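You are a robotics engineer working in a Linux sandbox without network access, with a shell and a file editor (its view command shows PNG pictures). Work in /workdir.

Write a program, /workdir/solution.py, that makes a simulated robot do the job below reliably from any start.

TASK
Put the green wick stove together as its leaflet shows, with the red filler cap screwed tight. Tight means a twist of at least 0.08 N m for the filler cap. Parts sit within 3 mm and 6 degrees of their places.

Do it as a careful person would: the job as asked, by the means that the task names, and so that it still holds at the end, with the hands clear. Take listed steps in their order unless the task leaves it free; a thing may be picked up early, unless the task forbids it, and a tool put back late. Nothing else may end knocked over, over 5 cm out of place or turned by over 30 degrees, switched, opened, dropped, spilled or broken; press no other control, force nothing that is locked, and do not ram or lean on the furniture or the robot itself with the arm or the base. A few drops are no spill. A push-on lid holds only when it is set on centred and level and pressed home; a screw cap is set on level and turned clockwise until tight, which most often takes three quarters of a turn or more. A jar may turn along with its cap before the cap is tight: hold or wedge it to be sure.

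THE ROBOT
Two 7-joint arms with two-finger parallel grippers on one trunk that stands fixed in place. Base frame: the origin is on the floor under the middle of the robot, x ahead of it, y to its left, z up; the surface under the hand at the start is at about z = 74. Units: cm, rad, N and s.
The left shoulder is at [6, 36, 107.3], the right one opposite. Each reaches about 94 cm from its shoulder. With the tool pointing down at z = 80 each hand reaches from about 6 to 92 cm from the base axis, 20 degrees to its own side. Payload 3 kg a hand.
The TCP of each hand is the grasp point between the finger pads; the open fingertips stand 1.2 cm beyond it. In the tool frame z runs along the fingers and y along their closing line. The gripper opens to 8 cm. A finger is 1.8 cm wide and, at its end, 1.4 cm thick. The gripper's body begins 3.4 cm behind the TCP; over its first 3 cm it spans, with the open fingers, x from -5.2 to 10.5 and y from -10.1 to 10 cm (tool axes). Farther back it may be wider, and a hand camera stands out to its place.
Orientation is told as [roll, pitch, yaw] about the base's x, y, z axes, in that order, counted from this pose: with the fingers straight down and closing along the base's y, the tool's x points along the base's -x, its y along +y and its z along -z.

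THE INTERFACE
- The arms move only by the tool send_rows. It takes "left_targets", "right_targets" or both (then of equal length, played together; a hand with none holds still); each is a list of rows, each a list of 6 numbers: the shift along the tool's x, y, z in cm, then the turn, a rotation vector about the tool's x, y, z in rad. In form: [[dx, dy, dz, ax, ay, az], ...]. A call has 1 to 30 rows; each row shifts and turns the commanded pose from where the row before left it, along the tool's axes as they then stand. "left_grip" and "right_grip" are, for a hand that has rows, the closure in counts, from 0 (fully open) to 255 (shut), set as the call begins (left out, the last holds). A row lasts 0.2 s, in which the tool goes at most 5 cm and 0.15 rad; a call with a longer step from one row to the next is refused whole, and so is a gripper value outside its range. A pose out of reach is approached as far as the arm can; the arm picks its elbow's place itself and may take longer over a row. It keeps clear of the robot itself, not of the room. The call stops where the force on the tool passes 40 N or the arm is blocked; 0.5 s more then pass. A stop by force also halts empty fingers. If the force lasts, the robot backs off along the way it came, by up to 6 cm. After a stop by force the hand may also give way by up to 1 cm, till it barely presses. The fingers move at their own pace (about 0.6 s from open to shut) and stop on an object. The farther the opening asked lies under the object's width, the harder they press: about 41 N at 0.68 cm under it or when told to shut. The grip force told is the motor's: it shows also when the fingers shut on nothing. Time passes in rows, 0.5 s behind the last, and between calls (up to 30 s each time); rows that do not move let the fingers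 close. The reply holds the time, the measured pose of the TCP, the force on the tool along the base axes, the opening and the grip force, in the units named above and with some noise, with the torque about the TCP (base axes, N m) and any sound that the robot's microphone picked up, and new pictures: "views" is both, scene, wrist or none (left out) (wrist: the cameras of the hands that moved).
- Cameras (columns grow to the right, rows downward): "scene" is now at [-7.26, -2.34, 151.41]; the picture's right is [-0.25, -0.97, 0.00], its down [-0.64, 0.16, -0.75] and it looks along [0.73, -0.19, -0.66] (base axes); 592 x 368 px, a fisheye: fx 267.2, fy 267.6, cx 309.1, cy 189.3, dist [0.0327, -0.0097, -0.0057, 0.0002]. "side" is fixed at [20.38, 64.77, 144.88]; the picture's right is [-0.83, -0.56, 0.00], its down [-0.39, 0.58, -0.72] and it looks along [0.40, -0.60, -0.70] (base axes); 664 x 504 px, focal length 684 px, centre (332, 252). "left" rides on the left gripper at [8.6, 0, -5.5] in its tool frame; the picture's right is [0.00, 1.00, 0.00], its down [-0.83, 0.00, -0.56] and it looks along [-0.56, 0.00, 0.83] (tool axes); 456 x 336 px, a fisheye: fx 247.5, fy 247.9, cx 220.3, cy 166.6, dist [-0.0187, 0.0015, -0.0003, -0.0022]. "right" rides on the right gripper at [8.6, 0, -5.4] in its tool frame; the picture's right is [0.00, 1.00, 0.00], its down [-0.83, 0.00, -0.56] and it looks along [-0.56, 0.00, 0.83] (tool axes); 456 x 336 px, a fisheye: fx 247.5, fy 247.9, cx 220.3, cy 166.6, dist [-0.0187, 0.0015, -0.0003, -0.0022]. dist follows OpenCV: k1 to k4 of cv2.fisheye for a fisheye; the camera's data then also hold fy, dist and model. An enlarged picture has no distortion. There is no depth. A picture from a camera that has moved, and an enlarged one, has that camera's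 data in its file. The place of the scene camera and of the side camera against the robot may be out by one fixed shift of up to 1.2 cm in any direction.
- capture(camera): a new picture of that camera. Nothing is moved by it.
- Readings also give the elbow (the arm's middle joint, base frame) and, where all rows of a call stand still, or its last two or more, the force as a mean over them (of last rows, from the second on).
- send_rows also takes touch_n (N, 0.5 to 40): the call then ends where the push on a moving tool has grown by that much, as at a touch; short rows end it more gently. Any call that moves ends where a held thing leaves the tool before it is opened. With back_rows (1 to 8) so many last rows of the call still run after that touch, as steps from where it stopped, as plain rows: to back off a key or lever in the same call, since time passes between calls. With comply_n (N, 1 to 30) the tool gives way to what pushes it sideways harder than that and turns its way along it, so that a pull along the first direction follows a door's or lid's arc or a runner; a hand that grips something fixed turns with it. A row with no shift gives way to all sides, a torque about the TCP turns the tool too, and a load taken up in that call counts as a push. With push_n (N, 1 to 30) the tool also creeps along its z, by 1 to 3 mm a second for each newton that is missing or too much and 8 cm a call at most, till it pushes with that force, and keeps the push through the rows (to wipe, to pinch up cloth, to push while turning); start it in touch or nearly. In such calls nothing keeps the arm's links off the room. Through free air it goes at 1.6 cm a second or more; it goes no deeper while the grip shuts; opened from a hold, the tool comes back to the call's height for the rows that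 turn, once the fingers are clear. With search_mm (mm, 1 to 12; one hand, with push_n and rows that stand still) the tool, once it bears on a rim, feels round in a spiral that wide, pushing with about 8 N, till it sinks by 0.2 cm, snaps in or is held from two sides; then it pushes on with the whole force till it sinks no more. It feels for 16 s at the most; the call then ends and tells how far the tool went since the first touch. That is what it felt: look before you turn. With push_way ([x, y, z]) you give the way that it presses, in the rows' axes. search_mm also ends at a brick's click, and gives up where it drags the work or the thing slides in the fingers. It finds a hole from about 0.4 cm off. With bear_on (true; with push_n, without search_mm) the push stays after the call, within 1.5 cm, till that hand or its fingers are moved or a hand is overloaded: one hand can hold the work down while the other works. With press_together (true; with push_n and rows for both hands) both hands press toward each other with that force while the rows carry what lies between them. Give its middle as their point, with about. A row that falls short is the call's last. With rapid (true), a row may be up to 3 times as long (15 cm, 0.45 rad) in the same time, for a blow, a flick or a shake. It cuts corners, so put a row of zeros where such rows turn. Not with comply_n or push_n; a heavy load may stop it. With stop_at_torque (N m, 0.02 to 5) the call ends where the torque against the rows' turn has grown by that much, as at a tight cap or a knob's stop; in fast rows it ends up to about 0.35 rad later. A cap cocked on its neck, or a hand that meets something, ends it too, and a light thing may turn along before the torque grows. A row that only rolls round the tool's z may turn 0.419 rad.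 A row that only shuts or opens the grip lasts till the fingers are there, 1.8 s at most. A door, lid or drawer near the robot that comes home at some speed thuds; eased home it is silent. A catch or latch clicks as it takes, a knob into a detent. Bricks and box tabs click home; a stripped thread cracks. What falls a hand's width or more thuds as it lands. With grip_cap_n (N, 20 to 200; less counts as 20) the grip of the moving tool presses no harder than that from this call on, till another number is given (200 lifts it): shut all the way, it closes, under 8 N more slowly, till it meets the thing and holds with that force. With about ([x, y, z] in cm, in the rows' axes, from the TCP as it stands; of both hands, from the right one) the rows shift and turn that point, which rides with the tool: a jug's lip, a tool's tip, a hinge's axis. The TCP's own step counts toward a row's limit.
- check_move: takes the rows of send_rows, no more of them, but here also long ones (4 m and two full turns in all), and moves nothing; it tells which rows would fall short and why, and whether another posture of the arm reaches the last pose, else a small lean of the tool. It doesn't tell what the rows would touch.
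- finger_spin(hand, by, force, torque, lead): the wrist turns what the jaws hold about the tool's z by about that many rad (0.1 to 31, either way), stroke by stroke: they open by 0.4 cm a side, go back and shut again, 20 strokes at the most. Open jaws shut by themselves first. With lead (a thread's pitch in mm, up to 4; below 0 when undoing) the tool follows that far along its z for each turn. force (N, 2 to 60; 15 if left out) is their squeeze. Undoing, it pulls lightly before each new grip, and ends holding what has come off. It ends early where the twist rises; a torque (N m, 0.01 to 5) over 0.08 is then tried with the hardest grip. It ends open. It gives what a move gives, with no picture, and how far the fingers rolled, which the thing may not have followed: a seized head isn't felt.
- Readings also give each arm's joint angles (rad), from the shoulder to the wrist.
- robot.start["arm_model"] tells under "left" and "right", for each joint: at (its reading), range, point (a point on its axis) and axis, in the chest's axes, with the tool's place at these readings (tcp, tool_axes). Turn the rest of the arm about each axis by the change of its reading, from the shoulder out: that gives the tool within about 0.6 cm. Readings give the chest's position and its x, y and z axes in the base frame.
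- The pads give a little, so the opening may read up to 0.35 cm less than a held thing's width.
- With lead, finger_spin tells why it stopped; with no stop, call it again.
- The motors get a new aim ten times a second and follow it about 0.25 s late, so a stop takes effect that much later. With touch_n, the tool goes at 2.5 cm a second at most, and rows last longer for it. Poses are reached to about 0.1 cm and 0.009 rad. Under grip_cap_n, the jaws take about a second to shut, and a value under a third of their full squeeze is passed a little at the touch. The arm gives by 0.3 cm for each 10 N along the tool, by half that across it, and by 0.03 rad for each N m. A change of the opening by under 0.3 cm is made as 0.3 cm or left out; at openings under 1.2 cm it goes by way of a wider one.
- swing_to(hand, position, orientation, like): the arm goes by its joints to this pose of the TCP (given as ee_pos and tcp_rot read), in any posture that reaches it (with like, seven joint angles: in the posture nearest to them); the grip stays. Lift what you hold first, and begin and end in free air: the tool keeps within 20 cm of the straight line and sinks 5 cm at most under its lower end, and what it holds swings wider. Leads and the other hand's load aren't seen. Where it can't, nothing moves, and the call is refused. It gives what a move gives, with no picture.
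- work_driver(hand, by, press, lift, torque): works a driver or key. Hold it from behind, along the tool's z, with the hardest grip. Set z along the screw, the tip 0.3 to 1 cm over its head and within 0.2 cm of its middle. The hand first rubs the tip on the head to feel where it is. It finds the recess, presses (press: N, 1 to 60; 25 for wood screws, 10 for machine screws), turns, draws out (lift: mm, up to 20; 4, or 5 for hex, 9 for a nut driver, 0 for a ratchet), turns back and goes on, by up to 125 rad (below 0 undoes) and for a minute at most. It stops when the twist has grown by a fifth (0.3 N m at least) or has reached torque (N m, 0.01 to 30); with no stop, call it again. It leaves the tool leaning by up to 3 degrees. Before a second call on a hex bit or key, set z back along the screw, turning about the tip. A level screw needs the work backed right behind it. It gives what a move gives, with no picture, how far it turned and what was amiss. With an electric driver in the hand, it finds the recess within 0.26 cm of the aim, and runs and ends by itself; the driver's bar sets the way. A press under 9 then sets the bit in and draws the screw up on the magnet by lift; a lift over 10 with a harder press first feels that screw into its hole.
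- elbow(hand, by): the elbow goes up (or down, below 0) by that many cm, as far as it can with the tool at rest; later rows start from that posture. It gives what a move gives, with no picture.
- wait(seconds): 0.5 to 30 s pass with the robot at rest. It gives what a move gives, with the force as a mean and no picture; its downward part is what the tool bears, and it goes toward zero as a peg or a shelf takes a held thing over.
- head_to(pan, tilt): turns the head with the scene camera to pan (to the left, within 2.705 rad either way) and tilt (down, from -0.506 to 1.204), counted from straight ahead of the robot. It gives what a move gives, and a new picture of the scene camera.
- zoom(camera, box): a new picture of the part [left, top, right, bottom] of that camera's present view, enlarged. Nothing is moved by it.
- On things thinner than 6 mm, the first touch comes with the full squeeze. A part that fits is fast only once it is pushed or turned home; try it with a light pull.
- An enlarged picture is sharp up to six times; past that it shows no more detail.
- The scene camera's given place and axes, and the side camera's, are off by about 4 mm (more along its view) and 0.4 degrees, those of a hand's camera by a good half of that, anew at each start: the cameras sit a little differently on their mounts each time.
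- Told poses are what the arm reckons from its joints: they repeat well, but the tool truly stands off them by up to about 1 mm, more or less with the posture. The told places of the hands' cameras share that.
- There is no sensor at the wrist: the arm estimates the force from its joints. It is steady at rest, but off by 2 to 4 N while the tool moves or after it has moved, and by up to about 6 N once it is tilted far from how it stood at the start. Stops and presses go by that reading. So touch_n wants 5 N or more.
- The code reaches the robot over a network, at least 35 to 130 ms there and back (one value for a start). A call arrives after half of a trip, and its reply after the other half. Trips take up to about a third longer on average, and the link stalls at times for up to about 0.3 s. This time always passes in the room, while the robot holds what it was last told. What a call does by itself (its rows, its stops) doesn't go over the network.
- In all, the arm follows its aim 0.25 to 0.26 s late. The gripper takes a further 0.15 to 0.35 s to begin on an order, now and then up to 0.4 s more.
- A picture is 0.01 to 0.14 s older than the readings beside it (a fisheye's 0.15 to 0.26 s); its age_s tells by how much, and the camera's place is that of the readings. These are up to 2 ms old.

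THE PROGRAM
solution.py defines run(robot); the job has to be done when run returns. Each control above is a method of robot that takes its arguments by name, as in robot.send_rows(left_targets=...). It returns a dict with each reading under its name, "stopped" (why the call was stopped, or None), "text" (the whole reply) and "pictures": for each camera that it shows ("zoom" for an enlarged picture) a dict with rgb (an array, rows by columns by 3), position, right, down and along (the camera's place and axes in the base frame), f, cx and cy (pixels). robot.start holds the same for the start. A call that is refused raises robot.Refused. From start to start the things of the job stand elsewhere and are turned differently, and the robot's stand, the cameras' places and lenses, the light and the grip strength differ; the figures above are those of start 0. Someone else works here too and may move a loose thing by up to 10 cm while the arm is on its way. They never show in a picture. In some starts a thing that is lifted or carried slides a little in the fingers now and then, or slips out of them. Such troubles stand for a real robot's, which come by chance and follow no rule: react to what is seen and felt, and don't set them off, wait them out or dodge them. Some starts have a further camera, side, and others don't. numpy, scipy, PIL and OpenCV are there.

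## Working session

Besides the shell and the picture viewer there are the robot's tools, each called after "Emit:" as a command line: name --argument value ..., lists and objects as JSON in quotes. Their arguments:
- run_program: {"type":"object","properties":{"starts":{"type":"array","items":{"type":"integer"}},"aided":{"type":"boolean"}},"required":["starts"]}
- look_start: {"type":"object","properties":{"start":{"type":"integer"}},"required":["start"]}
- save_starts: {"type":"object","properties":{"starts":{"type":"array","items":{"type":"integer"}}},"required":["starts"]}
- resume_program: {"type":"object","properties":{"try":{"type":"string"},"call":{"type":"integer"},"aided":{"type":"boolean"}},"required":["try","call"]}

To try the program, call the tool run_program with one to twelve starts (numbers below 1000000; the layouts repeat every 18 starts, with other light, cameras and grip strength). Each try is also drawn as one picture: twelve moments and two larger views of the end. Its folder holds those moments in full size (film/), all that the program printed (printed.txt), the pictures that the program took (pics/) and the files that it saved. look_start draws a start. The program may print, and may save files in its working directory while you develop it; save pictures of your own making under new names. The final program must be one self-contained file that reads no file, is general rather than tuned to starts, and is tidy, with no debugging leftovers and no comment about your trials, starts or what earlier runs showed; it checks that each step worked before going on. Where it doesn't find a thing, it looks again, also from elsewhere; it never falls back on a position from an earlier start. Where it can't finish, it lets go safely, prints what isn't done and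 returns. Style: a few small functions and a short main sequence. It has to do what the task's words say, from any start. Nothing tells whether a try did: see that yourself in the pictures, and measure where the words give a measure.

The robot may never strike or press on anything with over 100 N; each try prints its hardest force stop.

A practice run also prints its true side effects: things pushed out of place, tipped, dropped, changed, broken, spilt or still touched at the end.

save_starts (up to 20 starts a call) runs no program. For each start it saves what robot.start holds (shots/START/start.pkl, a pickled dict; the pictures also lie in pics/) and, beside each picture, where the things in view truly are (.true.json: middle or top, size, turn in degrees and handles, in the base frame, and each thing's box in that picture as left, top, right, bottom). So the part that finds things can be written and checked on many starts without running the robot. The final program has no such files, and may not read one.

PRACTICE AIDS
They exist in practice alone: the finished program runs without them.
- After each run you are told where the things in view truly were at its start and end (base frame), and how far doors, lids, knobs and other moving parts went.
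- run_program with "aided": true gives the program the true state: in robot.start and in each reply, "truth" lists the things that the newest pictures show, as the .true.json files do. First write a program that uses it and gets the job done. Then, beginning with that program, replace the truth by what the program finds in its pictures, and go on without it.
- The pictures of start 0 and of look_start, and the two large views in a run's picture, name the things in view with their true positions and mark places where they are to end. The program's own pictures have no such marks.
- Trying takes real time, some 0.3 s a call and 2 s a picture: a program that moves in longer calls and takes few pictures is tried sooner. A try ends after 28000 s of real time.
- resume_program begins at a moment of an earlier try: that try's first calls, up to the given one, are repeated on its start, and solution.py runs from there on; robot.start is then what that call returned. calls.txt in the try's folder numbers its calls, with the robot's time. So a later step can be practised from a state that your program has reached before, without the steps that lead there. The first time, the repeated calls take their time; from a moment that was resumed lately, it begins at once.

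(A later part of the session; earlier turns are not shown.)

```bash
cd /workdir; cat src/a_geometry.py src/b_vision.py
```

```text
"""Assembles the wick stove in the order of its leaflet.

Every part is known by its shape. Its pose is found by fitting that shape to
the edges in enlarged pictures: on the table, in the hand and on the stove.
Poses are 4 x 4 frames, lengths are in cm, and a part's origin is the middle
of its foot, with z toward its top.
"""
import functools

import cv2
import numpy as np
from numpy.linalg import inv, norm
from scipy.spatial import cKDTree
from scipy.spatial.transform import Rotation

TABLE = 74.0
BOARD_TOP = TABLE + 0.9
UP = np.array([0.0, 0.0, 1.0])
DOWN = np.diag([-1.0, 1.0, -1.0, 1.0])
THIRDS = np.radians([0, 120, 240])
DICE = np.random.default_rng(0)


class Trouble(Exception):
    """A step did not go as planned."""


# ---------------------------------------------------------------- frames

def frame(at=(0, 0, 0), turn=(0, 0, 0)):
    """The frame (or frames) at a place, turned by a rotation vector."""
    at, turn = np.broadcast_arrays(np.asarray(at, float), np.asarray(turn, float))
    pose = np.zeros(at.shape[:-1] + (4, 4))
    pose[..., :3, :3] = Rotation.from_rotvec(np.array(turn).reshape(-1, 3)).as_matrix().reshape(at.shape + (3,))
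    pose[..., :3, 3] = at
    pose[..., 3, 3] = 1
    return pose


def spin(angle):
    return frame(turn=np.multiply.outer(angle, UP))


def pitch(angle):
    return frame(turn=np.multiply.outer(angle, [0, 1, 0]))


def lift(height):
    return frame(np.multiply.outer(height, UP))


def apply(pose, points):
    return points @ pose[..., :3, :3].swapaxes(-1, -2) + pose[..., None, :3, 3]


def nudge(pose, change, pivot):
    """Shifts a pose and turns it about one of its own points, along the base axes."""
    middle = pose[..., :3, :3] @ pivot + pose[..., :3, 3]
    return frame(middle + change[..., :3], change[..., 3:6]) @ frame(-middle) @ pose


def turn_of(pose):
    return Rotation.from_matrix(pose[..., :3, :3]).as_rotvec()


def tilt_of(pose):
    return np.arccos(np.clip(pose[..., 2, 2], -1, 1))


def place_of(pose):
    return pose[..., :3, 3]


def respin(pose, like, turns):
    """Of the poses that look the same, the one that is turned most like another."""
    options = pose @ spin(turns)
    return options[np.einsum("nij,ij->n", options[:, :3, :3], like[:3, :3]).argmax()]


def unit(vectors):
    return vectors / (norm(vectors, axis=-1, keepdims=True) + 1e-9)


def around(angles, radius=1.0):
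    return radius * np.stack([np.cos(angles), np.sin(angles), 0 * angles], -1)


def spaced(start, end, step):
    """Evenly spaced points between two, ends included."""
    return np.linspace(start, end, int(np.ceil(norm(np.subtract(end, start)) / step)) + 1)


# ---------------------------------------------------------------- shapes

class Shape:
    """A body as the wires that show as edges, the solids that hide them, and a cloud of its surface."""

    def __init__(self, colour, step=0.25):
        self.colour, self.step = colour, step
        self.wires = np.zeros((0, 7))
        self.cloud = np.zeros((0, 3))
        self.cones, self.blocks = [], []

    def middle(self):
        return UP * self.cloud[:, 2].max() / 2

    def sample(self):
        return self.cloud[DICE.permutation(len(self.cloud))[:40]]

    def radius(self):
        return norm(self.cloud - self.middle, axis=1).max()

    def wire(self, points, tangents, thickness=0.0):
        """An edge; one with a thickness shows as its two flanks."""
        tangents = np.broadcast_to(unit(tangents), points.shape)
        for side in {thickness, -thickness}:
            self.wires = np.r_[self.wires, np.c_[points, tangents, np.full(len(points), side)]]
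        return self

    def circle(self, radius, z, thickness=0.0, at=(0, 0, 0)):
        angles = np.linspace(0, 2 * np.pi, int(np.clip(6.3 * radius / self.step, 16, 90)), endpoint=False)
        return self.wire(around(angles, radius) + at + z * UP, around(angles + np.pi / 2), thickness)

    def flanks(self, radius, low, high, at=(0, 0, 0), step=None):
        return self.wire(spaced(low * UP, high * UP, step or self.step) + at, UP, radius)

    def turned(self, *profile, at=(0, 0, 0)):
        """A surface of revolution through points (radius, z)."""
        for start, end in zip(profile, profile[1:]):
            self.cones.append((*at[:2], *start, *end))
            for radius, z in spaced(start, end, 2 * self.step):
                angles = np.linspace(0, 2 * np.pi, int(3.2 * radius / self.step) + 1, endpoint=False)
                self.cloud = np.r_[self.cloud, around(angles, radius) + at + z * UP]
        return self

    def block(self, low, high, pose=np.eye(4)):
        self.blocks.append((inv(pose), np.array(low, float), np.array(high, float)))
        sides = [spaced(a, b, 2 * self.step) for a, b in zip(low, high)]
        grid = np.stack(np.meshgrid(*sides), -1).reshape(-1, 3)
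        outer = (grid == low) | (grid == high)
        self.cloud = np.r_[self.cloud, apply(pose, grid[outer.any(1)])]
        on_edge = outer.sum(1) == 2
        return self.wire(apply(pose, grid[on_edge]), ~outer[on_edge] @ pose[:3, :3].T)

    def outline(self, eye, stride=1):
        """Points and directions of the edges as seen from an eye in the shape's own frame."""
        points, tangents, thickness = np.split(self.wires[::stride], [3, 6], axis=1)
        sight = eye - points
        sight = sight - (sight * tangents).sum(-1, keepdims=True) * tangents
        sine = np.clip(thickness / (norm(sight, axis=-1, keepdims=True) + 1e-9), -0.99, 0.99)
        sight = unit(sight)
        return points + thickness * (np.sqrt(1 - sine ** 2) * np.cross(tangents, sight) + sine * sight), tangents

    def hides(self, points, eye):
        """Which points lie behind the shape for an eye, all in the shape's own frame."""
        ray = unit(eye - points) + 1e-6
        start = points + 0.12 * ray
        hidden = np.zeros(start.shape[:-1], bool)
        slope = ray[..., 0] / ray[..., 2], ray[..., 1] / ray[..., 2]
        for x, y, r0, z0, r1, z1 in self.cones:
            u, v = (start[..., i] - c + (z0 - start[..., 2]) * slope[i] for i, c in enumerate((x, y)))
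            du, dv, dr = (z1 - z0) * slope[0], (z1 - z0) * slope[1], r1 - r0
            a, b = du * du + dv * dv - dr * dr + 1e-12, u * du + v * dv - (r0 - 0.01) * dr
            square = b * b - a * (u * u + v * v - (r0 - 0.01) ** 2)
            for sign in (1, -1):
                along = (sign * np.sqrt(np.abs(square)) - b) / a
                ahead = (z0 + along * (z1 - z0) - start[..., 2]) * ray[..., 2] > 0
                hidden |= (square > 0) & (along > 0) & (along < 1) & ahead
        for into, low, high in self.blocks:
            origin, way = apply(into, start), ray @ into[:3, :3].T
            a, b = (low + 0.01 - origin) / way, (high - 0.01 - origin) / way
            enter, leave = np.maximum(np.minimum(a, b).max(-1), 0), np.maximum(a, b).min(-1)
            hidden |= (enter < leave) & (leave < norm(eye - start, axis=-1))
        return hidden

    def gaps(self, poses, cloud):
        """The distance from each of the shape's blocks to the nearest point of a cloud, for each pose."""
        gaps = []
        for into, low, high in self.blocks:
            local = apply((frame(-(low + high) / 2) @ into @ inv(poses)).astype(np.float32), cloud.astype(np.float32))
            outside = np.maximum(np.abs(local) - ((high - low) / 2).astype(np.float32), 0)
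            gaps.append(np.sqrt(np.einsum("...i,...i", outside, outside).min(-1, initial=400)))
        return np.stack(gaps, -1)


SOCKETS = around(THIRDS, 8.0)
NECK = np.array([-7.4, 0, 0])


def base_shape():
    shape = Shape("green", 0.3).turned((9.55, 0), (9.55, 4.2), (8.9, 4.9), (2, 5), (2, 6.9), (3.4, 6.9), (3.4, 7.2),
                                       (1.1, 7.2), (1.1, 8.4), (0.8, 8.8), (0, 8.8))
    shape.circle(8.8, 4.33, 0.7).circle(3.4, 7.2).circle(0.8, 8.8)
    for at in SOCKETS:
        shape.turned((1.05, 5), (1.05, 7.2), (0.8, 7.2), (0.62, 7), at=at)
        shape.circle(1.05, 7.2, at=at).circle(0.62, 7, at=at).flanks(1.05, 5.6, 7, at=at)
    return shape.turned((0.95, 5), (0.95, 6.2), (0, 6.2), at=NECK).circle(0.73, 6.27, at=NECK)


def support_shape():
    shape = Shape("dark").turned((5.3, 0), (5.3, 0.6), (7.4, 0.6), (7.4, 0))
    for z in (0, 0.6):
        shape.circle(5.28, z).circle(7.43, z)
    for at, angle in zip(SOCKETS, THIRDS):
        shape.turned((0.45, 0), (0.45, 0.6), (1.2, 0.6), (1.2, 0), at=at)
        shape.circle(1.2, 0, at=at).circle(1.2, 0.6, at=at).circle(0.45, 0.6, at=at)
        shape.block((3.6, -0.3, 0.6), (7.2, 0.3, 2.4), spin(angle + np.pi))
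    flat = shape.wires[:, :2]
    joints = (norm(flat, axis=1) < 7.44) & (norm(flat[:, None] - SOCKETS[:, :2], axis=-1).min(1) < 1.21)
    shape.wires = shape.wires[~joints]
    return shape


def tube_shape(colour, radius, height):
    return Shape(colour).turned((radius, 0), (radius, height)).flanks(radius, 0.4, height - 0.4)


@functools.lru_cache(maxsize=None)
def hand_shape(opening):
    """The gripper at an opening, in the tool frame; the first four blocks are its fingers."""
    shape = Shape("dark", 50)
    for side in (np.eye(4), spin(np.pi)):
        shape.block((-0.9, opening / 2, -0.9), (0.9, opening / 2 + 1.5, 1.2), side)
        shape.block((-1.05, opening / 2, -3.4), (1.05, opening / 2 + 2.7, -0.9), side)
    shape.block((-2.2, -10.2, -4.6), (2.2, 10.2, -3.4)).block((-3.2, -10.2, -10.5), (3.2, 10.2, -4.6))
    shape.block((6, -2.2, -10.5), (10.7, 2.2, -3.4)).block((-5.2, -4, -11), (-3, 4, -5.5))
    return shape.block((-7, -7, -26), (7, 7, -10.5))


BASE = base_shape()
CAP = (Shape("red", 0.12).turned((1.44, 0), (1.44, 1.7), (0, 1.7))
       .circle(1.45, 0.03).circle(1.43, 1.68).flanks(1.45, 0.1, 1.6))
RING = (Shape("brass").turned((5.4, 0), (5.4, 1.1), (5.2, 1.1), (5.2, 0.4), (2.48, 0.4), (2.48, 1.0), (2.3, 1.3), (2.1, 0.4), (1.57, 0.4),
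                              (1.57, 2.16), (1.39, 2.4), (1.16, 2.4), (1.16, 0))
        .circle(5.3, 1.0, 0.2).circle(2.48, 1.0).circle(1.57, 2.18).circle(1.16, 2.4))
INNER = (Shape("holes").turned((1.9, 0), (1.9, 8.26), (0, 8.5)).flanks(1.9, 0.4, 7.8)
         .circle(1.9, 0.1, 0.1).circle(1.9, 8.1, 0.1).circle(1.95, 8.26))
OUTER = tube_shape("holes", 2.75, 9.2).circle(2.75, 0.14, 0.12).circle(2.75, 9.1, 0.12)
SHIELD = tube_shape("blue", 4.81, 10.4).circle(4.8, 0.17, 0.08).circle(4.81, 10.32, 0.14)
LEG = (Shape("rod", 0.12).turned((0.6, 0), (0.6, 14), (0.35, 14), (0.35, 14.7), (0.11, 15.2))
       .flanks(0.6, 0.2, 13.8, step=0.5).circle(0.6, 0).circle(0.6, 14).circle(0.1, 15.2).flanks(0.34, 14.1, 14.7, step=0.06))
SUPPORT = support_shape()
BOARD = Shape("wood", 0.75).block((-12.25, -43, -0.9), (12.25, 43, 0)).block((-10.4, -40.4, 0), (-5.9, -23, 2.8))
LEAFLET = Shape("paper", 0.75).block((0, -21, 0), (0.1, 21, 28.2), frame((-9.65, 0, 0), (0, 0.35, 0)))


# ---------------------------------------------------------------- parts

ROUND = np.radians(np.arange(0, 360, 15))
LEANS = (0, 12, -12, 24, -24, 35, -35, 45, -45)
STEEP_LEANS = (60, -60, 72, -72, 90, -90, 112, -112, 135, -135)


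def holds(at, leans=LEANS, backs=(0, 0.3, 0.6), turns=(0,)):
    """Tool poses on a part: leaning about the closing line, and drawn back a little from the grasp point."""
    return [frame(at) @ spin(turn) @ pitch(np.radians(lean)) @ DOWN @ lift(-back)
            for turn in turns for lean in leans for back in backs]


class Part:
    """How a kind of part is gripped and where it belongs, in the frame of the stove's base."""

    def __init__(self, shape, width, grips, seats, stages, steepest=36, turns=ROUND):
        self.shape, self.width, self.turns = shape, width, turns
        self.seats = frame(np.reshape(seats, (-1, 3)))
        self.stages = stages
        self.steepest = np.radians(steepest)
        self.approach, self.release = min(width + 2.4, 8.0), width + 1.0
        grips = np.array(grips)
        self.grips = grips[hand_shape(self.approach).gaps(grips, shape.cloud).min(-1) > 0.15]
        self.leans = tilt_of(self.grips @ DOWN)
        off = place_of(self.grips) - place_of(grips[0])
        off_middle = np.abs(place_of(self.grips)[:, 2] - shape.middle[2]) / shape.radius
        self.weakness = norm(off[:, :2], axis=1) + np.where(self.leans < 0.8, np.maximum(off[:, 2], 0), off_middle)
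        self.bounds = Shape(None, 50).block(shape.cloud.min(0), shape.cloud.max(0))


def side_holds(heights, backs):
    return [hold for height in heights for hold in holds(height * UP, STEEP_LEANS, backs)]


def tube_holds(height):
    by_top = holds((height - 2.0) * UP, backs=(0, 0.5)) + holds((height - 1.3) * UP, backs=(0, 0.6))
    return by_top + side_holds((1.0, height / 2, height - 1.0), (0, 0.7))


CAP_HOLDS = holds(1.5 * UP, LEANS + STEEP_LEANS[:4]) + side_holds((0.85,), (0.3, 0.6))
LEG_HOLDS = holds(12.4 * UP, backs=(0, 0.5)) + holds(12 * UP, (45, -45), (1.52,)) + side_holds((1, 4, 7, 10, 13), (0.8, 1.5))
PARTS = {
    "filler cap": Part(CAP, 2.8, CAP_HOLDS, NECK + 5 * UP, (2.6,), 1),
    "burner ring": Part(RING, 3.1, holds(2.7 * UP, LEANS[:5]), 7.2 * UP, (3.0,)),
    "inner chimney": Part(INNER, 4.0, tube_holds(8.5), 7.6 * UP, (3.4,)),
    "outer chimney": Part(OUTER, 5.8, tube_holds(9.2), 7.6 * UP, (10.2, 2.0)),
    "heat shield": Part(SHIELD, 0.3, holds((0, 4.8, 10.5), turns=(0, np.pi)), 7.6 * UP, (11.0, 2.0)),
    "pan support": Part(SUPPORT, 0.6, holds((-4.8, 0, 2.15), LEANS[:5], turns=(0, np.pi)), 19 * UP, (2.6,), turns=THIRDS),
}
LEGS = ("first leg", "second leg", "third leg")
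PARTS.update(dict.fromkeys(LEGS, Part(LEG, 1.2, LEG_HOLDS, SOCKETS + 5 * UP, (3.8,), 46)))
RACK_HOLES = np.array([[-8.15, y, 0] for y in (-25.9, -31.7, -37.5)])
ORDER = ("filler cap", "burner ring", "inner chimney", "outer chimney", "heat shield", *LEGS, "pan support")


# ---------------------------------------------------------------- vision

def ramp(values, low, high):
    return np.clip((values - low) / (high - low), 0, 1)


def blur(image, width):
    return cv2.GaussianBlur(image, (0, 0), width)


class View:
    """An enlarged picture with the pose of its camera."""

    def __init__(self, picture, pose, target, tint=(0, 0)):
        self.pose, self.f, self.tint = pose, picture["f"], tint
        self.centre = np.array([picture["cx"], picture["cy"]])
        self.image = blur(picture["rgb"].astype(np.float32), 0.8) + 12
        self.size = np.array(self.image.shape[1::-1])
        self.detail = self.scale(target)
        self.screens = []
        self.maps = {}

    @property
    def eye(self):
        return self.pose[:3, 3]

    def project(self, points):
        local = (points - self.eye) @ self.pose[:3, :3]
        return self.f * local[..., :2] / np.maximum(local[..., 2:], 0.1) + self.centre

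    def scale(self, point):
        """Pixels to a cm at a point."""
        return self.f / max((point - self.eye) @ self.pose[:3, 2], 1.0)

    def covers(self, pixels):
        return ((pixels > 2) & (pixels < self.size - 3)).all(-1)

    def read(self, image, pixels):
        column, row = np.moveaxis(np.clip(np.rint(pixels), 0, self.size - 1).astype(int), -1, 0)
        return image[row, column]

    def tones(self):
        """Red and blue against green, and brightness against the picture's own, as logarithms."""
        red, green, blue = np.moveaxis(np.log(blur(self.image, np.clip(0.05 * self.detail, 0.5, 2))), -1, 0)
        return red - green - self.tint[0], blue - green - self.tint[1], green - np.median(green)

    def colour(self, name):
        """How much each pixel looks like a material."""
        warm, cool, light = self.tones()
        plain = ramp(np.abs(warm - 0.03) + np.abs(cool + 0.04), 0.3, 0.14)
        if name == "holes":
            dot = 0.08 * self.detail
            smooth = np.log(blur(self.image[..., 1], dot))
            xx, xy, yy = (cv2.Sobel(smooth, -1, 2 - k, k, scale=dot ** 2) for k in range(3))
            dots = ramp(np.sqrt(np.abs(xx * yy - xy * xy)), 0.015, 0.06)
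            return ramp(blur(dots, 4 * dot), 0.1, 0.5) * ramp(cool, -0.6, -0.4)
        if name == "rod":
            wide, narrow = (cv2.morphologyEx(plain, cv2.MORPH_OPEN, np.ones((int(width * self.detail) | 1,) * 2)) for width in (2.5, 0.5))
            return np.maximum(0.3 * plain, narrow - wide)
        return {"red": ramp(warm, 0.5, 0.7), "green": ramp(-warm, 0.15, 0.3) * ramp(-cool, 0.08, 0.2),
                "brass": ramp(-cool, 0.55, 0.75),
                "blue": np.maximum(ramp(cool, 0.15, 0.35), 0.6 * ramp(cool, -0.1, 0.02) * ramp(-light, 0.4, 0.7)),
                "dark": plain * ramp(-light, 0.3, 0.55), "paper": plain * ramp(light, -0.1, 0.15),
                "wood": ramp(warm, 0.03, 0.13) * ramp(-cool, 0.12, 0.24)}[name]

    def grain(self, width):
        """The direction of the edges near each pixel, as a vector at twice their normal's angle."""
        across, down = (cv2.Sobel(self.image, -1, *way, scale=0.125) / self.image for way in ((1, 0), (0, 1)))
        field = np.dstack([(across ** 2 - down ** 2).sum(-1), 2 * (across * down).sum(-1)])
        field /= (across ** 2 + down ** 2).sum(-1, keepdims=True) + 0.025 ** 2
        return blur(field, width) * (1 + 0.6 * width)

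    def nearest_edge(self, pixels, normals, reach):
        """How far along each normal the nearest clear edge lies, in pixels, and how clear it is."""
        offsets = np.arange(-np.ceil(reach) - 2, np.ceil(reach) + 2.1, 0.5)
        probes = (pixels[:, None] + offsets[:, None] * normals[:, None]).astype(np.float32)
        aside = (normals[:, None, ::-1] * [0.75, -0.75]).astype(np.float32)
        one, two = (cv2.remap(self.image, probes + shift, None, cv2.INTER_LINEAR, borderMode=cv2.BORDER_REPLICATE)
                    for shift in (aside, -aside))
        step = norm((one + two)[:, 2:] - (one + two)[:, :-2], axis=-1) / 2
        contrast = np.maximum(step - norm(one - two, axis=-1)[:, 1:-1], 0) / one[:, 1:-1].mean(-1)
        clear = np.tanh(contrast[:, 1:-1] / 0.04)
        before, here, after, offsets = step[:, :-2], step[:, 1:-1], step[:, 2:], offsets[2:-2]
        merit = (here > before) * (here >= after) * clear * np.exp(-(offsets / reach) ** 2)
        peak = np.arange(len(pixels)), merit.argmax(1)
        vertex = (before - after)[peak] / ((before - 2 * here + after)[peak] - 1e-9) / 4
        return offsets[peak[1]] + np.clip(vertex, -0.5, 0.5), clear[peak] * (merit[peak] > 0)

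    def map(self, make, *args):
        if (make, args) not in self.maps:
            self.maps[make, args] = make(self, *args)
        return self.maps[make, args]


def edges(shape, pose, view, stride=1, screens=()):
    """The shape's edges in a view: points in its own frame, pixels, normals, and which of them show."""
    eye = apply(inv(pose), view.eye[None])
    points, tangents = shape.outline(eye, stride)
    world = apply(pose, points)
    pixels = view.project(world)
    along = unit(view.project(apply(pose, points + 0.01 * tangents)) - pixels)
    shown = ~shape.hides(points, eye)
    sight = spaced(view.eye, world.mean(0), 2.0) if screens else None
    for other, place in screens:
        if norm(sight - apply(place, other.middle[None]), axis=1).min() < other.radius + shape.radius:
            shown &= ~other.hides(apply(inv(place), world), apply(inv(place), view.eye[None]))
    return points, pixels, along[..., ::-1] * [1, -1], shown


def filled(shape, poses, views):
    """How much of the shape's area has its colour, for each pose."""
    cloud = apply(poses, shape.sample)
    total = count = 0
    for view in views:
        pixels = view.project(cloud)
        inside = view.covers(pixels)
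        total += (view.read(view.map(View.colour, shape.colour), pixels) * inside).sum(-1)
        count += inside.sum(-1)
    return total / np.maximum(count, 30)


def likeness(shape, poses, views, slack, screened=False):
    """How well the run of the edges agrees with each pose, to within a slack in cm."""
    total = count = 0
    stride = len(shape.wires) // 150 + 1
    for view in views:
        _, pixels, normals, shown = edges(shape, poses, view, stride, view.screens if screened else ())
        grain = view.read(view.map(View.grain, max(round(slack * view.detail), 1)), pixels)
        x, y = normals[..., 0], normals[..., 1]
        inside = shown & view.covers(pixels)
        total += (np.tanh(grain[..., 0] * (x * x - y * y) + grain[..., 1] * 2 * x * y) * inside).sum(-1)
        count += inside.sum(-1)
    return total / np.maximum(count, 0.7 * shown.sum(-1) + 1)


def refine(shape, views, place, doubt, reaches=(0.25, 0.18, 0.12, 0.08, 0.06, 0.05)):
    """Fits the unknowns of place(unknowns, view) to the edges; gives them and the share of edges that agree."""
    doubt = np.array(doubt, float)
    unknowns = np.zeros(len(doubt))
    for reach in reaches:
        slopes, misses, clearness, widths = [], [], [], []
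        for view in views:
            poses = place(unknowns + 1e-4 * np.eye(len(doubt) + 1, len(doubt), -1), view)
            points, pixels, normals, shown = edges(shape, poses[0], view, 1, view.screens)
            shown &= view.covers(pixels)
            if shown.any():
                width = max(reach * view.scale(apply(poses[0], points[shown]).mean(0)), 1.5)
                miss, clear = view.nearest_edge(pixels[shown], normals[shown], width)
                moved = view.project(apply(poses[1:], points[shown])) - pixels[shown]
                slopes.append((moved * normals[shown]).sum(-1).T / 1e-4)
                misses.append(miss), clearness.append(clear), widths.append(np.full(len(miss), width))
        if sum(map(len, misses)) < 20:
            return unknowns, 0.0
        slope, miss, clear, width = map(np.concatenate, (slopes, misses, clearness, widths))
        change = np.zeros(len(doubt))
        for tight in (1.0, 0.5, 0.35):
            weight = 0.3 * clear / (1 + ((miss - slope @ change) / (tight * width)) ** 2)
            change = np.linalg.solve(slope.T * weight @ slope + np.diag(doubt ** -2),
                                     slope.T @ (weight * miss) - unknowns / doubt ** 2)
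        unknowns += change
    return unknowns, float(np.mean(clear * np.exp(-((miss - slope @ change) / width) ** 2)))


def settle(shape, views, pose, doubt):
    """Gives (merit, pose) for the pose near a given one that fits the edges best."""
    change, agreed = refine(shape, views, lambda unknowns, view: nudge(pose, unknowns, shape.middle), doubt)
    pose = nudge(pose, change, shape.middle)
    coloured = min(0.4 + 3 * filled(shape, pose, views), 1)
    return coloured * (agreed + likeness(shape, pose, views, 0.1, True)) / 2, pose


def merit_of(fit):
    return fit[0]


def distinct(shape, poses, scores, count):
    """The best poses that are not near copies of one another."""
    marks = apply(poses, shape.middle + np.outer([-4, 4], UP)).reshape(-1, 6)
    scores, chosen = scores.copy(), []
    while len(chosen) < count and scores.max() > -np.inf:
        chosen.append(scores.argmax())
        scores[norm(marks - marks[chosen[-1]], axis=1) < 2.0] = -np.inf
    return poses[chosen]


def in_batches(function, items, size):
    return np.concatenate([function(items[k:k + size]) for k in range(0, len(items), size)])


def search(shape, views, poses, doubt, count=4):
    """Improves the likeliest of many guesses; gives (merit, pose) for the best."""
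    def merit(poses, slack):
        return likeness(shape, poses, views, slack) + 0.5 * filled(shape, poses, views)

    poses = poses[np.argsort(-in_batches(lambda batch: filled(shape, batch, views), poses, 2000))[:2500]]
    poses = distinct(shape, poses, in_batches(lambda batch: merit(batch, 0.4), poses, 300), 3 * count)
    for slack in (0.4, 0.3, 0.2, 0.15, 0.1):
        changes = DICE.normal(size=(len(poses), 60, 6)) * np.minimum(doubt, [1, 1, 1, 0.2, 0.2, 0.2]) * slack * 1.3
        changes[:, 0] = 0
        brood = nudge(poses[:, None], changes, shape.middle)
        scores = merit(brood, slack)
        poses = distinct(shape, brood[np.arange(len(poses)), scores.argmax(1)], scores.max(1), max(len(poses) - 2, count))
    fits = [settle(shape, views, pose, doubt) for pose in poses]
    return max(fits, key=merit_of)


def refit(shape, views, pose, guesses, doubt, heights=()):
    """Gives (merit, pose) for the fit at a believed pose, unless a guess or another height is clearly better."""
    near = max(settle(shape, views, pose, doubt), search(shape, views, pose[None], np.multiply(doubt, 0.6), 1), key=merit_of)
    others = [settle(shape, views, lift(height) @ pose, doubt) for height in heights]
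    far = max([search(shape, views, guesses.reshape(-1, 4, 4), doubt, 3), *others], key=merit_of)
    apart = norm(apply(near[1], shape.sample) - apply(far[1], shape.sample), axis=1).max()
    return far if far[0] > near[0] + 0.08 * min(apart / 0.6, 1) else near
```

```bash
cd /workdir; cat src/c_robot.py src/d_bench.py
```

```text
# ---------------------------------------------------------------- the robot

def camera_pose(picture):
    pose = frame(picture["position"])
    pose[:3, :3] = Rotation.from_matrix(np.array([picture[axis] for axis in ("right", "down", "along")]).T).as_matrix()
    return pose


class Link:
    """The robot, with its newest readings."""

    def __init__(self, robot):
        self.robot, self.readings = robot, dict(robot.start)

    def call(self, control, **arguments):
        try:
            reply = getattr(self.robot, control)(**arguments)
        except self.robot.Refused as refusal:
            raise Trouble(f"{control} was refused: {refusal}") from refusal
        self.readings.update(reply)
        return reply


class Camera:
    """A fisheye camera, with what has been learnt of its mount and its colour cast."""

    def __init__(self, link, name):
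        self.link, self.name = link, name
        self.lens = link.robot.start["pictures"][name]
        self.error, self.tint = np.eye(4), np.zeros(2)

    def enlarge(self, pose, points, margin):
        """A view of some points and a margin in cm about them, the camera being at a pose."""
        lens, local = self.lens, apply(inv(pose @ self.error), points)
        angle = np.arctan2(norm(local[:, :2], axis=1), local[:, 2])
        bent = angle * np.polyval([*lens["dist"][::-1], 1], np.minimum(angle, 1.2) ** 2)
        pixels = lens["f"] * bent[:, None] * unit(local[:, :2]) + [lens["cx"], lens["cy"]]
        border = lens["f"] * margin / norm(local, axis=1, keepdims=True)
        size = lens["rgb"].shape[1::-1]
        low, high = np.clip((pixels - border).min(0), 0, size), np.clip((pixels + border).max(0), 0, size)
        if (high - low).min() < 12:
            raise Trouble("the place to look at is out of view")
        picture = self.link.call("zoom", camera=self.name, box=[*low.tolist(), *high.tolist()])["pictures"]["zoom"]
        return View(picture, camera_pose(picture) @ self.error, points.mean(0), self.tint)


class Arm:
    """One arm: what it can reach, and its moves."""

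    def __init__(self, link, side):
        self.link, self.side = link, side
        self.sign = 1 if side == "left" else -1
        self.shoulder = np.array([6.0, 36.0 * self.sign, 107.3])
        self.rest = frame((36, 50 * self.sign, 112)) @ DOWN
        self.camera = Camera(link, side)
        self.mount = inv(self.pose) @ camera_pose(self.camera.lens)
        self.holding = self.held = self.source = None

    def reading(self, name):
        return self.link.readings[f"{self.side}_{name}"]

    @property
    def pose(self):
        return frame(self.reading("ee_pos"), Rotation.from_euler("xyz", self.reading("tcp_rot")).as_rotvec()) @ DOWN

    @property
    def hand(self):
        return hand_shape(round(max(self.reading("opening"), 0.0), 1))

    @property
    def grips(self):
        """Whether the fingers press on something as wide as the part that they should hold."""
        width = PARTS[self.holding].width
        return self.reading("finger_force") > 4 and abs(self.reading("opening") - width) < max(0.5 * min(width, 1), 0.17)

    def wrist(self, poses):
        """Where the middle of the wrist stands for tool poses."""
        axis = poses[..., :3, 2]
        flange = place_of(poses) - 20.7 * axis
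        outward = flange - self.shoulder
        return flange - 8.8 * unit(outward - (outward * axis).sum(-1, keepdims=True) * axis)

    def angles(self, poses):
        """The tool's lean, the wrist's turn from the middle of its range, and the heading that goes with that."""
        lean = unit(np.cross(poses[..., :3, 2], UP)) * tilt_of(poses @ DOWN)[..., None]
        level = frame(turn=-lean) @ poses @ DOWN
        outward = place_of(poses) - self.shoulder
        middle = np.arctan2(outward[..., 1], outward[..., 0]) - self.sign * np.pi / 4
        wound = (np.arctan2(level[..., 1, 0], level[..., 0, 0]) - middle + np.pi) % (2 * np.pi) - np.pi
        return lean, wound, middle + wound

    def strain(self, poses, rise=0.0):
        """What tool poses cost the arm if it must also rise from them; infinite where it can't take them."""
        lean, wound, _ = self.angles(poses)
        lean = norm(lean, axis=-1)
        stretch = np.array([norm(self.wrist(lift(up) @ poses) - self.shoulder, axis=-1) for up in (0.0, rise)])
        cost = 1.5 * lean + 0.04 * wound ** 2 + 0.12 * np.maximum(stretch.max(0) - 66, 0)
        fits = (lean < 0.86) & (np.abs(wound) < 2.6) & (stretch.max(0) < 71) & (stretch.min(0) > 22)
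        return np.where(fits, cost, np.inf)

    def path(self, start, end, step=4.0, turn=0.13):
        """Tool poses along the straight way between two, turning within the wrist's range."""
        lean, _, heading = self.angles(np.array([start, end]))
        swing = norm(lean[1] - lean[0]) + abs(heading[1] - heading[0])
        count = int(max(norm(place_of(end) - place_of(start)) / step, swing / turn)) + 2
        place, lean, heading = (np.linspace(*ends, count) for ends in ((place_of(start), place_of(end)), lean, heading))
        return frame(place, lean) @ spin(heading) @ DOWN

    def rows(self, poses):
        steps = inv(poses[:-1]) @ poses[1:]
        return np.c_[place_of(steps), turn_of(steps)].tolist()

    def can_pass(self, poses):
        """Whether the robot reckons that the tool can go through these poses."""
        legs = [self.path(start, end, 200, 1.2)[1:] for start, end in zip([self.pose, *poses], poses)]
        reply = self.link.call("check_move", **{f"{self.side}_targets": self.rows(np.concatenate([[self.pose], *legs]))})
        return "fall short" not in reply["text"]

    def drive(self, target, step=4.0, **options):
        """Moves toward a pose; gives why the arm stopped early, if it did."""
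        rows = self.rows(self.path(self.pose, target, step))
        for first in range(0, len(rows), 30):
            stopped = self.link.call("send_rows", **{f"{self.side}_targets": rows[first:first + 30]}, **options)["stopped"]
            if stopped:
                return stopped
        return None

    def move(self, target, step=4.0):
        stopped = self.drive(target, step)
        miss = inv(target) @ self.pose
        if stopped or norm(place_of(miss)) > 0.8 or norm(turn_of(miss)) > 0.06:
            raise Trouble(f"the {self.side} hand did not get there: {stopped or 'out of reach'}")

    def feel(self, target, step=0.25):
        """Creeps toward a pose; tells whether it touched something on the way."""
        return bool(self.drive(target, step, touch_n=6))

    def tuck_elbow(self):
        """At rest, brings the elbow back over the shoulder, out of the head camera's way."""
        self.link.call("swing_to", hand=self.side, position=place_of(self.rest).tolist(), orientation=[0, 0, 0],
                       like=[-0.44 * self.sign, -0.72, 0, 2.6, 0, 1.26, -0.44 * self.sign])

    def grip(self, opening):
        counts = int(np.clip(round(255 * (1 - opening / 8)), 0, 255))
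        self.link.call("send_rows", **{f"{self.side}_targets": [[0] * 6], f"{self.side}_grip": counts})


# ---------------------------------------------------------------- the bench

FIXTURES = {"board": BOARD, "leaflet": LEAFLET, "base": BASE}
LOOSE = (1, 1, 1, 0.3, 0.3, 0.3)
SNUG = (0.3, 0.3, 0.3, 0.05, 0.05, 0.05)
LEVEL = (1, 1, 0.005, 0.001, 0.001, 0.3)
SURE = {CAP: 0.65, RING: 0.6, INNER: 0.73, OUTER: 0.68, SHIELD: 0.6, LEG: 0.65, SUPPORT: 0.55}


def shape_of(name):
    return FIXTURES[name] if name in FIXTURES else PARTS[name].shape


def grounded(shape, poses):
    """Poses shifted so that the shape's middle is over the origin and its lowest point at height 0."""
    poses = frame(-place_of(poses)) @ poses @ frame(-shape.middle)
    return lift(-apply(poses, shape.cloud)[..., 2].min(-1)) @ poses


@functools.lru_cache(maxsize=None)
def rests(shape):
    """The ways in which a shape may rest on the origin."""
    if shape is BASE or shape is LEAFLET:
        return spin(np.radians(np.arange(-180, 180, 10) if shape is BASE else np.arange(-40, 41, 5)))
    tips = {CAP: (28, 90), INNER: (14, 90), OUTER: (14, 90), SHIELD: (90,), LEG: (90,)}.get(shape, ())
    ways = [spin(np.radians(np.arange(0, 120, 10)))] if shape is SUPPORT else [] if shape is LEG else [[np.eye(4)]]
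    ways += [spin(ROUND if tip == 90 else ROUND[::3]) @ pitch(np.radians(tip)) for tip in tips]
    return grounded(shape, np.concatenate(ways))


def grid(middle, spans, step):
    sides = [spaced(centre - span, centre + span, step) for centre, span in zip(middle, spans)]
    return np.stack(np.meshgrid(*sides), -1).reshape(-1, 3)


class Bench:
    """The robot's arms and cameras, and where it believes things to be."""

    def __init__(self, robot):
        self.link = Link(robot)
        self.arms = [Arm(self.link, side) for side in ("left", "right")]
        self.head = Camera(self.link, "scene")
        self.poses = {}
        self.mounted = []
        self.tight = False

    def middle(self, name):
        return apply(self.poses[name], shape_of(name).middle[None])[0]

    def bodies(self, but=()):
        """Shapes and poses of the things that stand about."""
        held = [arm.holding for arm in self.arms]
        return [(shape_of(name), pose) for name, pose in self.poses.items() if name not in (*but, *held)]

    def cloud(self, near, within, but=()):
        cloud = np.concatenate([np.zeros((0, 3))] + [apply(pose, shape.cloud) for shape, pose in self.bodies(but)])
        return cloud[(norm((cloud - near)[:, :2], axis=1) < within) & (cloud[:, 2] > BOARD_TOP - 0.1)]

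    def ground(self, points):
        """The height of the board or the table under points."""
        if "board" not in self.poses:
            return np.full(points.shape[:-1], BOARD_TOP)
        on_board = (np.abs(apply(inv(self.poses["board"]), points)[..., :2]) < BOARD.cloud.max(0)[:2]).all(-1)
        return np.where(on_board, BOARD_TOP, TABLE)

    def guesses(self, name, middle, spans, step):
        """Resting poses of a thing all over a patch, where no other thing is known to be."""
        shape, places = shape_of(name), grid(middle, (*spans, 0), step)
        places[:, 2] = TABLE if shape is LEAFLET else self.ground(places)
        for other, pose in self.bodies(but=(name, "board")):
            taken = cKDTree(apply(pose, np.r_[other.cloud, other.cloud * [0.4, 0.4, 1]])[:, :2])
            places = places[taken.query(places[:, :2])[0] > min(shape.cloud[:, 0].max() - 0.8, 3) + 0.5]
        return (frame(places)[:, None] @ rests(shape)).reshape(-1, 4, 4)

    def shift_base(self, pose):
        for name in self.mounted:
            self.poses[name] = pose @ inv(self.poses["base"]) @ self.poses[name]
        self.poses["base"] = pose

    # ---- moving about

    def crowding(self, arm, poses, opening, cloud):
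        """What tool poses cost for coming near things; infinite where the hand would touch one."""
        hand = hand_shape(opening)
        corners = apply(poses, hand.cloud)
        gaps = hand.gaps(poses, cloud)
        wrist = arm.wrist(poses)
        fingers = gaps[:, :4].min(-1)
        body = np.minimum(gaps[:, 4:].min(-1), norm(cloud - wrist[:, None], axis=-1).min(-1, initial=20) - 8)
        clear = (fingers > 0.1) & (body > 0.4) & ((corners[..., 2] - self.ground(corners)).min(-1) > 0.15)
        cost = 0.15 / np.clip(fingers, 0.1, 2) + 1.2 / np.clip(body, 0.1, 4)
        return np.where(clear & (wrist[:, 2] > BOARD_TOP + 8), cost, np.inf)

    def cost(self, arm, poses, opening, rise, but=()):
        """What it costs to have the tool at each of many poses."""
        flat = poses.reshape(-1, 4, 4)
        cost = arm.strain(flat, rise)
        fit = np.isfinite(cost)
        if fit.any():
            cloud = self.cloud(place_of(flat[fit]).mean(0), 30, but)
            cloud = cloud[cloud[:, 2] > place_of(flat[fit])[:, 2].min() - 7]
            cost[fit] += in_batches(lambda batch: self.crowding(arm, batch, opening, cloud), flat[fit], 50)
        return cost.reshape(poses.shape[:-2])

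    def travel(self, arm, target):
        """Takes the tool up, across and down to a pose, no higher than it must go to pass over things."""
        if target is not arm.rest:
            self.park(self.other_arm(arm))
        start, cloud = arm.pose, self.cloud(place_of(target), 200)
        for height in np.arange(min(start[2, 3], target[2, 3]), 125, 1.5):
            ends = [lift(max(height - pose[2, 3], 0)) @ pose for pose in (start, target)]
            way = arm.path(*ends, 3, 0.25)
            near = cloud[cloud[:, 2] > height - 22]
            near = near[cKDTree(place_of(way)[:, :2]).query(near[:, :2])[0] < 25]
            gap = min(arm.hand.gaps(way, near).min(), apply(way, arm.hand.cloud)[..., 2].min() - BOARD_TOP)
            if arm.holding:
                bounds, load = PARTS[arm.holding].bounds, way @ arm.held
                gap = min(gap, bounds.gaps(load, near).min() - 1, apply(load, bounds.cloud)[..., 2].min() - BOARD_TOP - 1)
            if gap > 2.5:
                break
        for pose in (*ends, target):
            if np.abs(inv(pose) @ arm.pose - np.eye(4)).max() > 0.03:
                arm.move(pose, 3.0 if arm.holding else 4.0)

    def park(self, *arms):
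        for arm in arms:
            if norm(place_of(arm.pose) - place_of(arm.rest)) > 2:
                self.travel(arm, arm.rest)
                arm.tuck_elbow()

    def nearest_arm(self, point):
        return self.arms[int(point[1] < self.poses["base"][1, 3])]

    def other_arm(self, arm):
        return self.arms[arm is self.arms[0]]

    # ---- looking

    def look(self, arm, name, pose=None, margin=1.5):
        """A hand camera's view of a thing, with what may hide it."""
        self.link.call("wait", seconds=0.5)
        points = apply(self.poses[name] if pose is None else pose, shape_of(name).cloud)
        view = arm.camera.enlarge(arm.pose @ arm.mount, points, margin)
        view.screens = [(arm.hand, arm.pose)] + self.bodies(but=(name,))
        if arm.holding not in (None, name):
            view.screens.append((shape_of(arm.holding), arm.pose @ arm.held))
        return view

    def hidden(self, name, points, eyes):
        """The share of some points that other things hide from each eye."""
        hidden = np.zeros((len(eyes), len(points)), bool)
        for shape, pose in self.bodies(but=(name,)):
            if norm(apply(pose, shape.middle[None]) - points.mean(0)) < shape.radius + 20:
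                hidden |= shape.hides(apply(inv(pose), points), apply(inv(pose), eyes)[:, None])
        return hidden.mean(1)

    def visit(self, arm, name, earlier=(), distance=9.0):
        """Takes a hand camera to where it sees a thing well, away from where earlier views were taken."""
        shape, middle = shape_of(name), self.middle(name)
        points = apply(self.poses[name], shape.cloud[::len(shape.cloud) // 25])
        aside = unit(np.cross(middle - arm.shoulder, UP))
        away = max(points[:, 2].max() - middle[2], shape.radius) + distance
        poses = np.concatenate([frame(middle, lean * aside) @ spin(ROUND) @ DOWN @ lift(-away - further)
                                for lean in (-0.35, 0, 0.25, 0.5) for further in (0, 6)])
        eyes = place_of(poses @ arm.mount)
        cost = self.cost(arm, poses, 8.0, 0.0) + 4 * self.hidden(name, points, eyes)
        cost += 0.04 * norm(eyes - middle, axis=1) + 0.1 * np.abs(arm.angles(poses)[2] - arm.angles(arm.pose)[2])
        for view in earlier:
            cost += 0.2 * np.maximum(13 - norm((eyes - view.eye)[:, :2], axis=1), 0)
        if not np.isfinite(cost.min()):
            raise Trouble(f"no hand gets a view of the {name}")
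        self.travel(arm, poses[cost.argmin()])

    def views_of(self, arm, name, distances=(9.0, 9.0), margin=2.0):
        views = []
        for distance in distances:
            self.visit(arm, name, views, distance)
            views.append(self.look(arm, name, margin=margin))
        return views

    def head_views(self, points, margin, pan=0.0):
        """Views of the head camera about some points, with the arms out of the way."""
        self.park(*self.arms)
        pose = camera_pose(self.link.call("head_to", pan=pan, tilt=0.9)["pictures"]["scene"])
        return [self.head.enlarge(pose, point[None], margin) for point in points]
```

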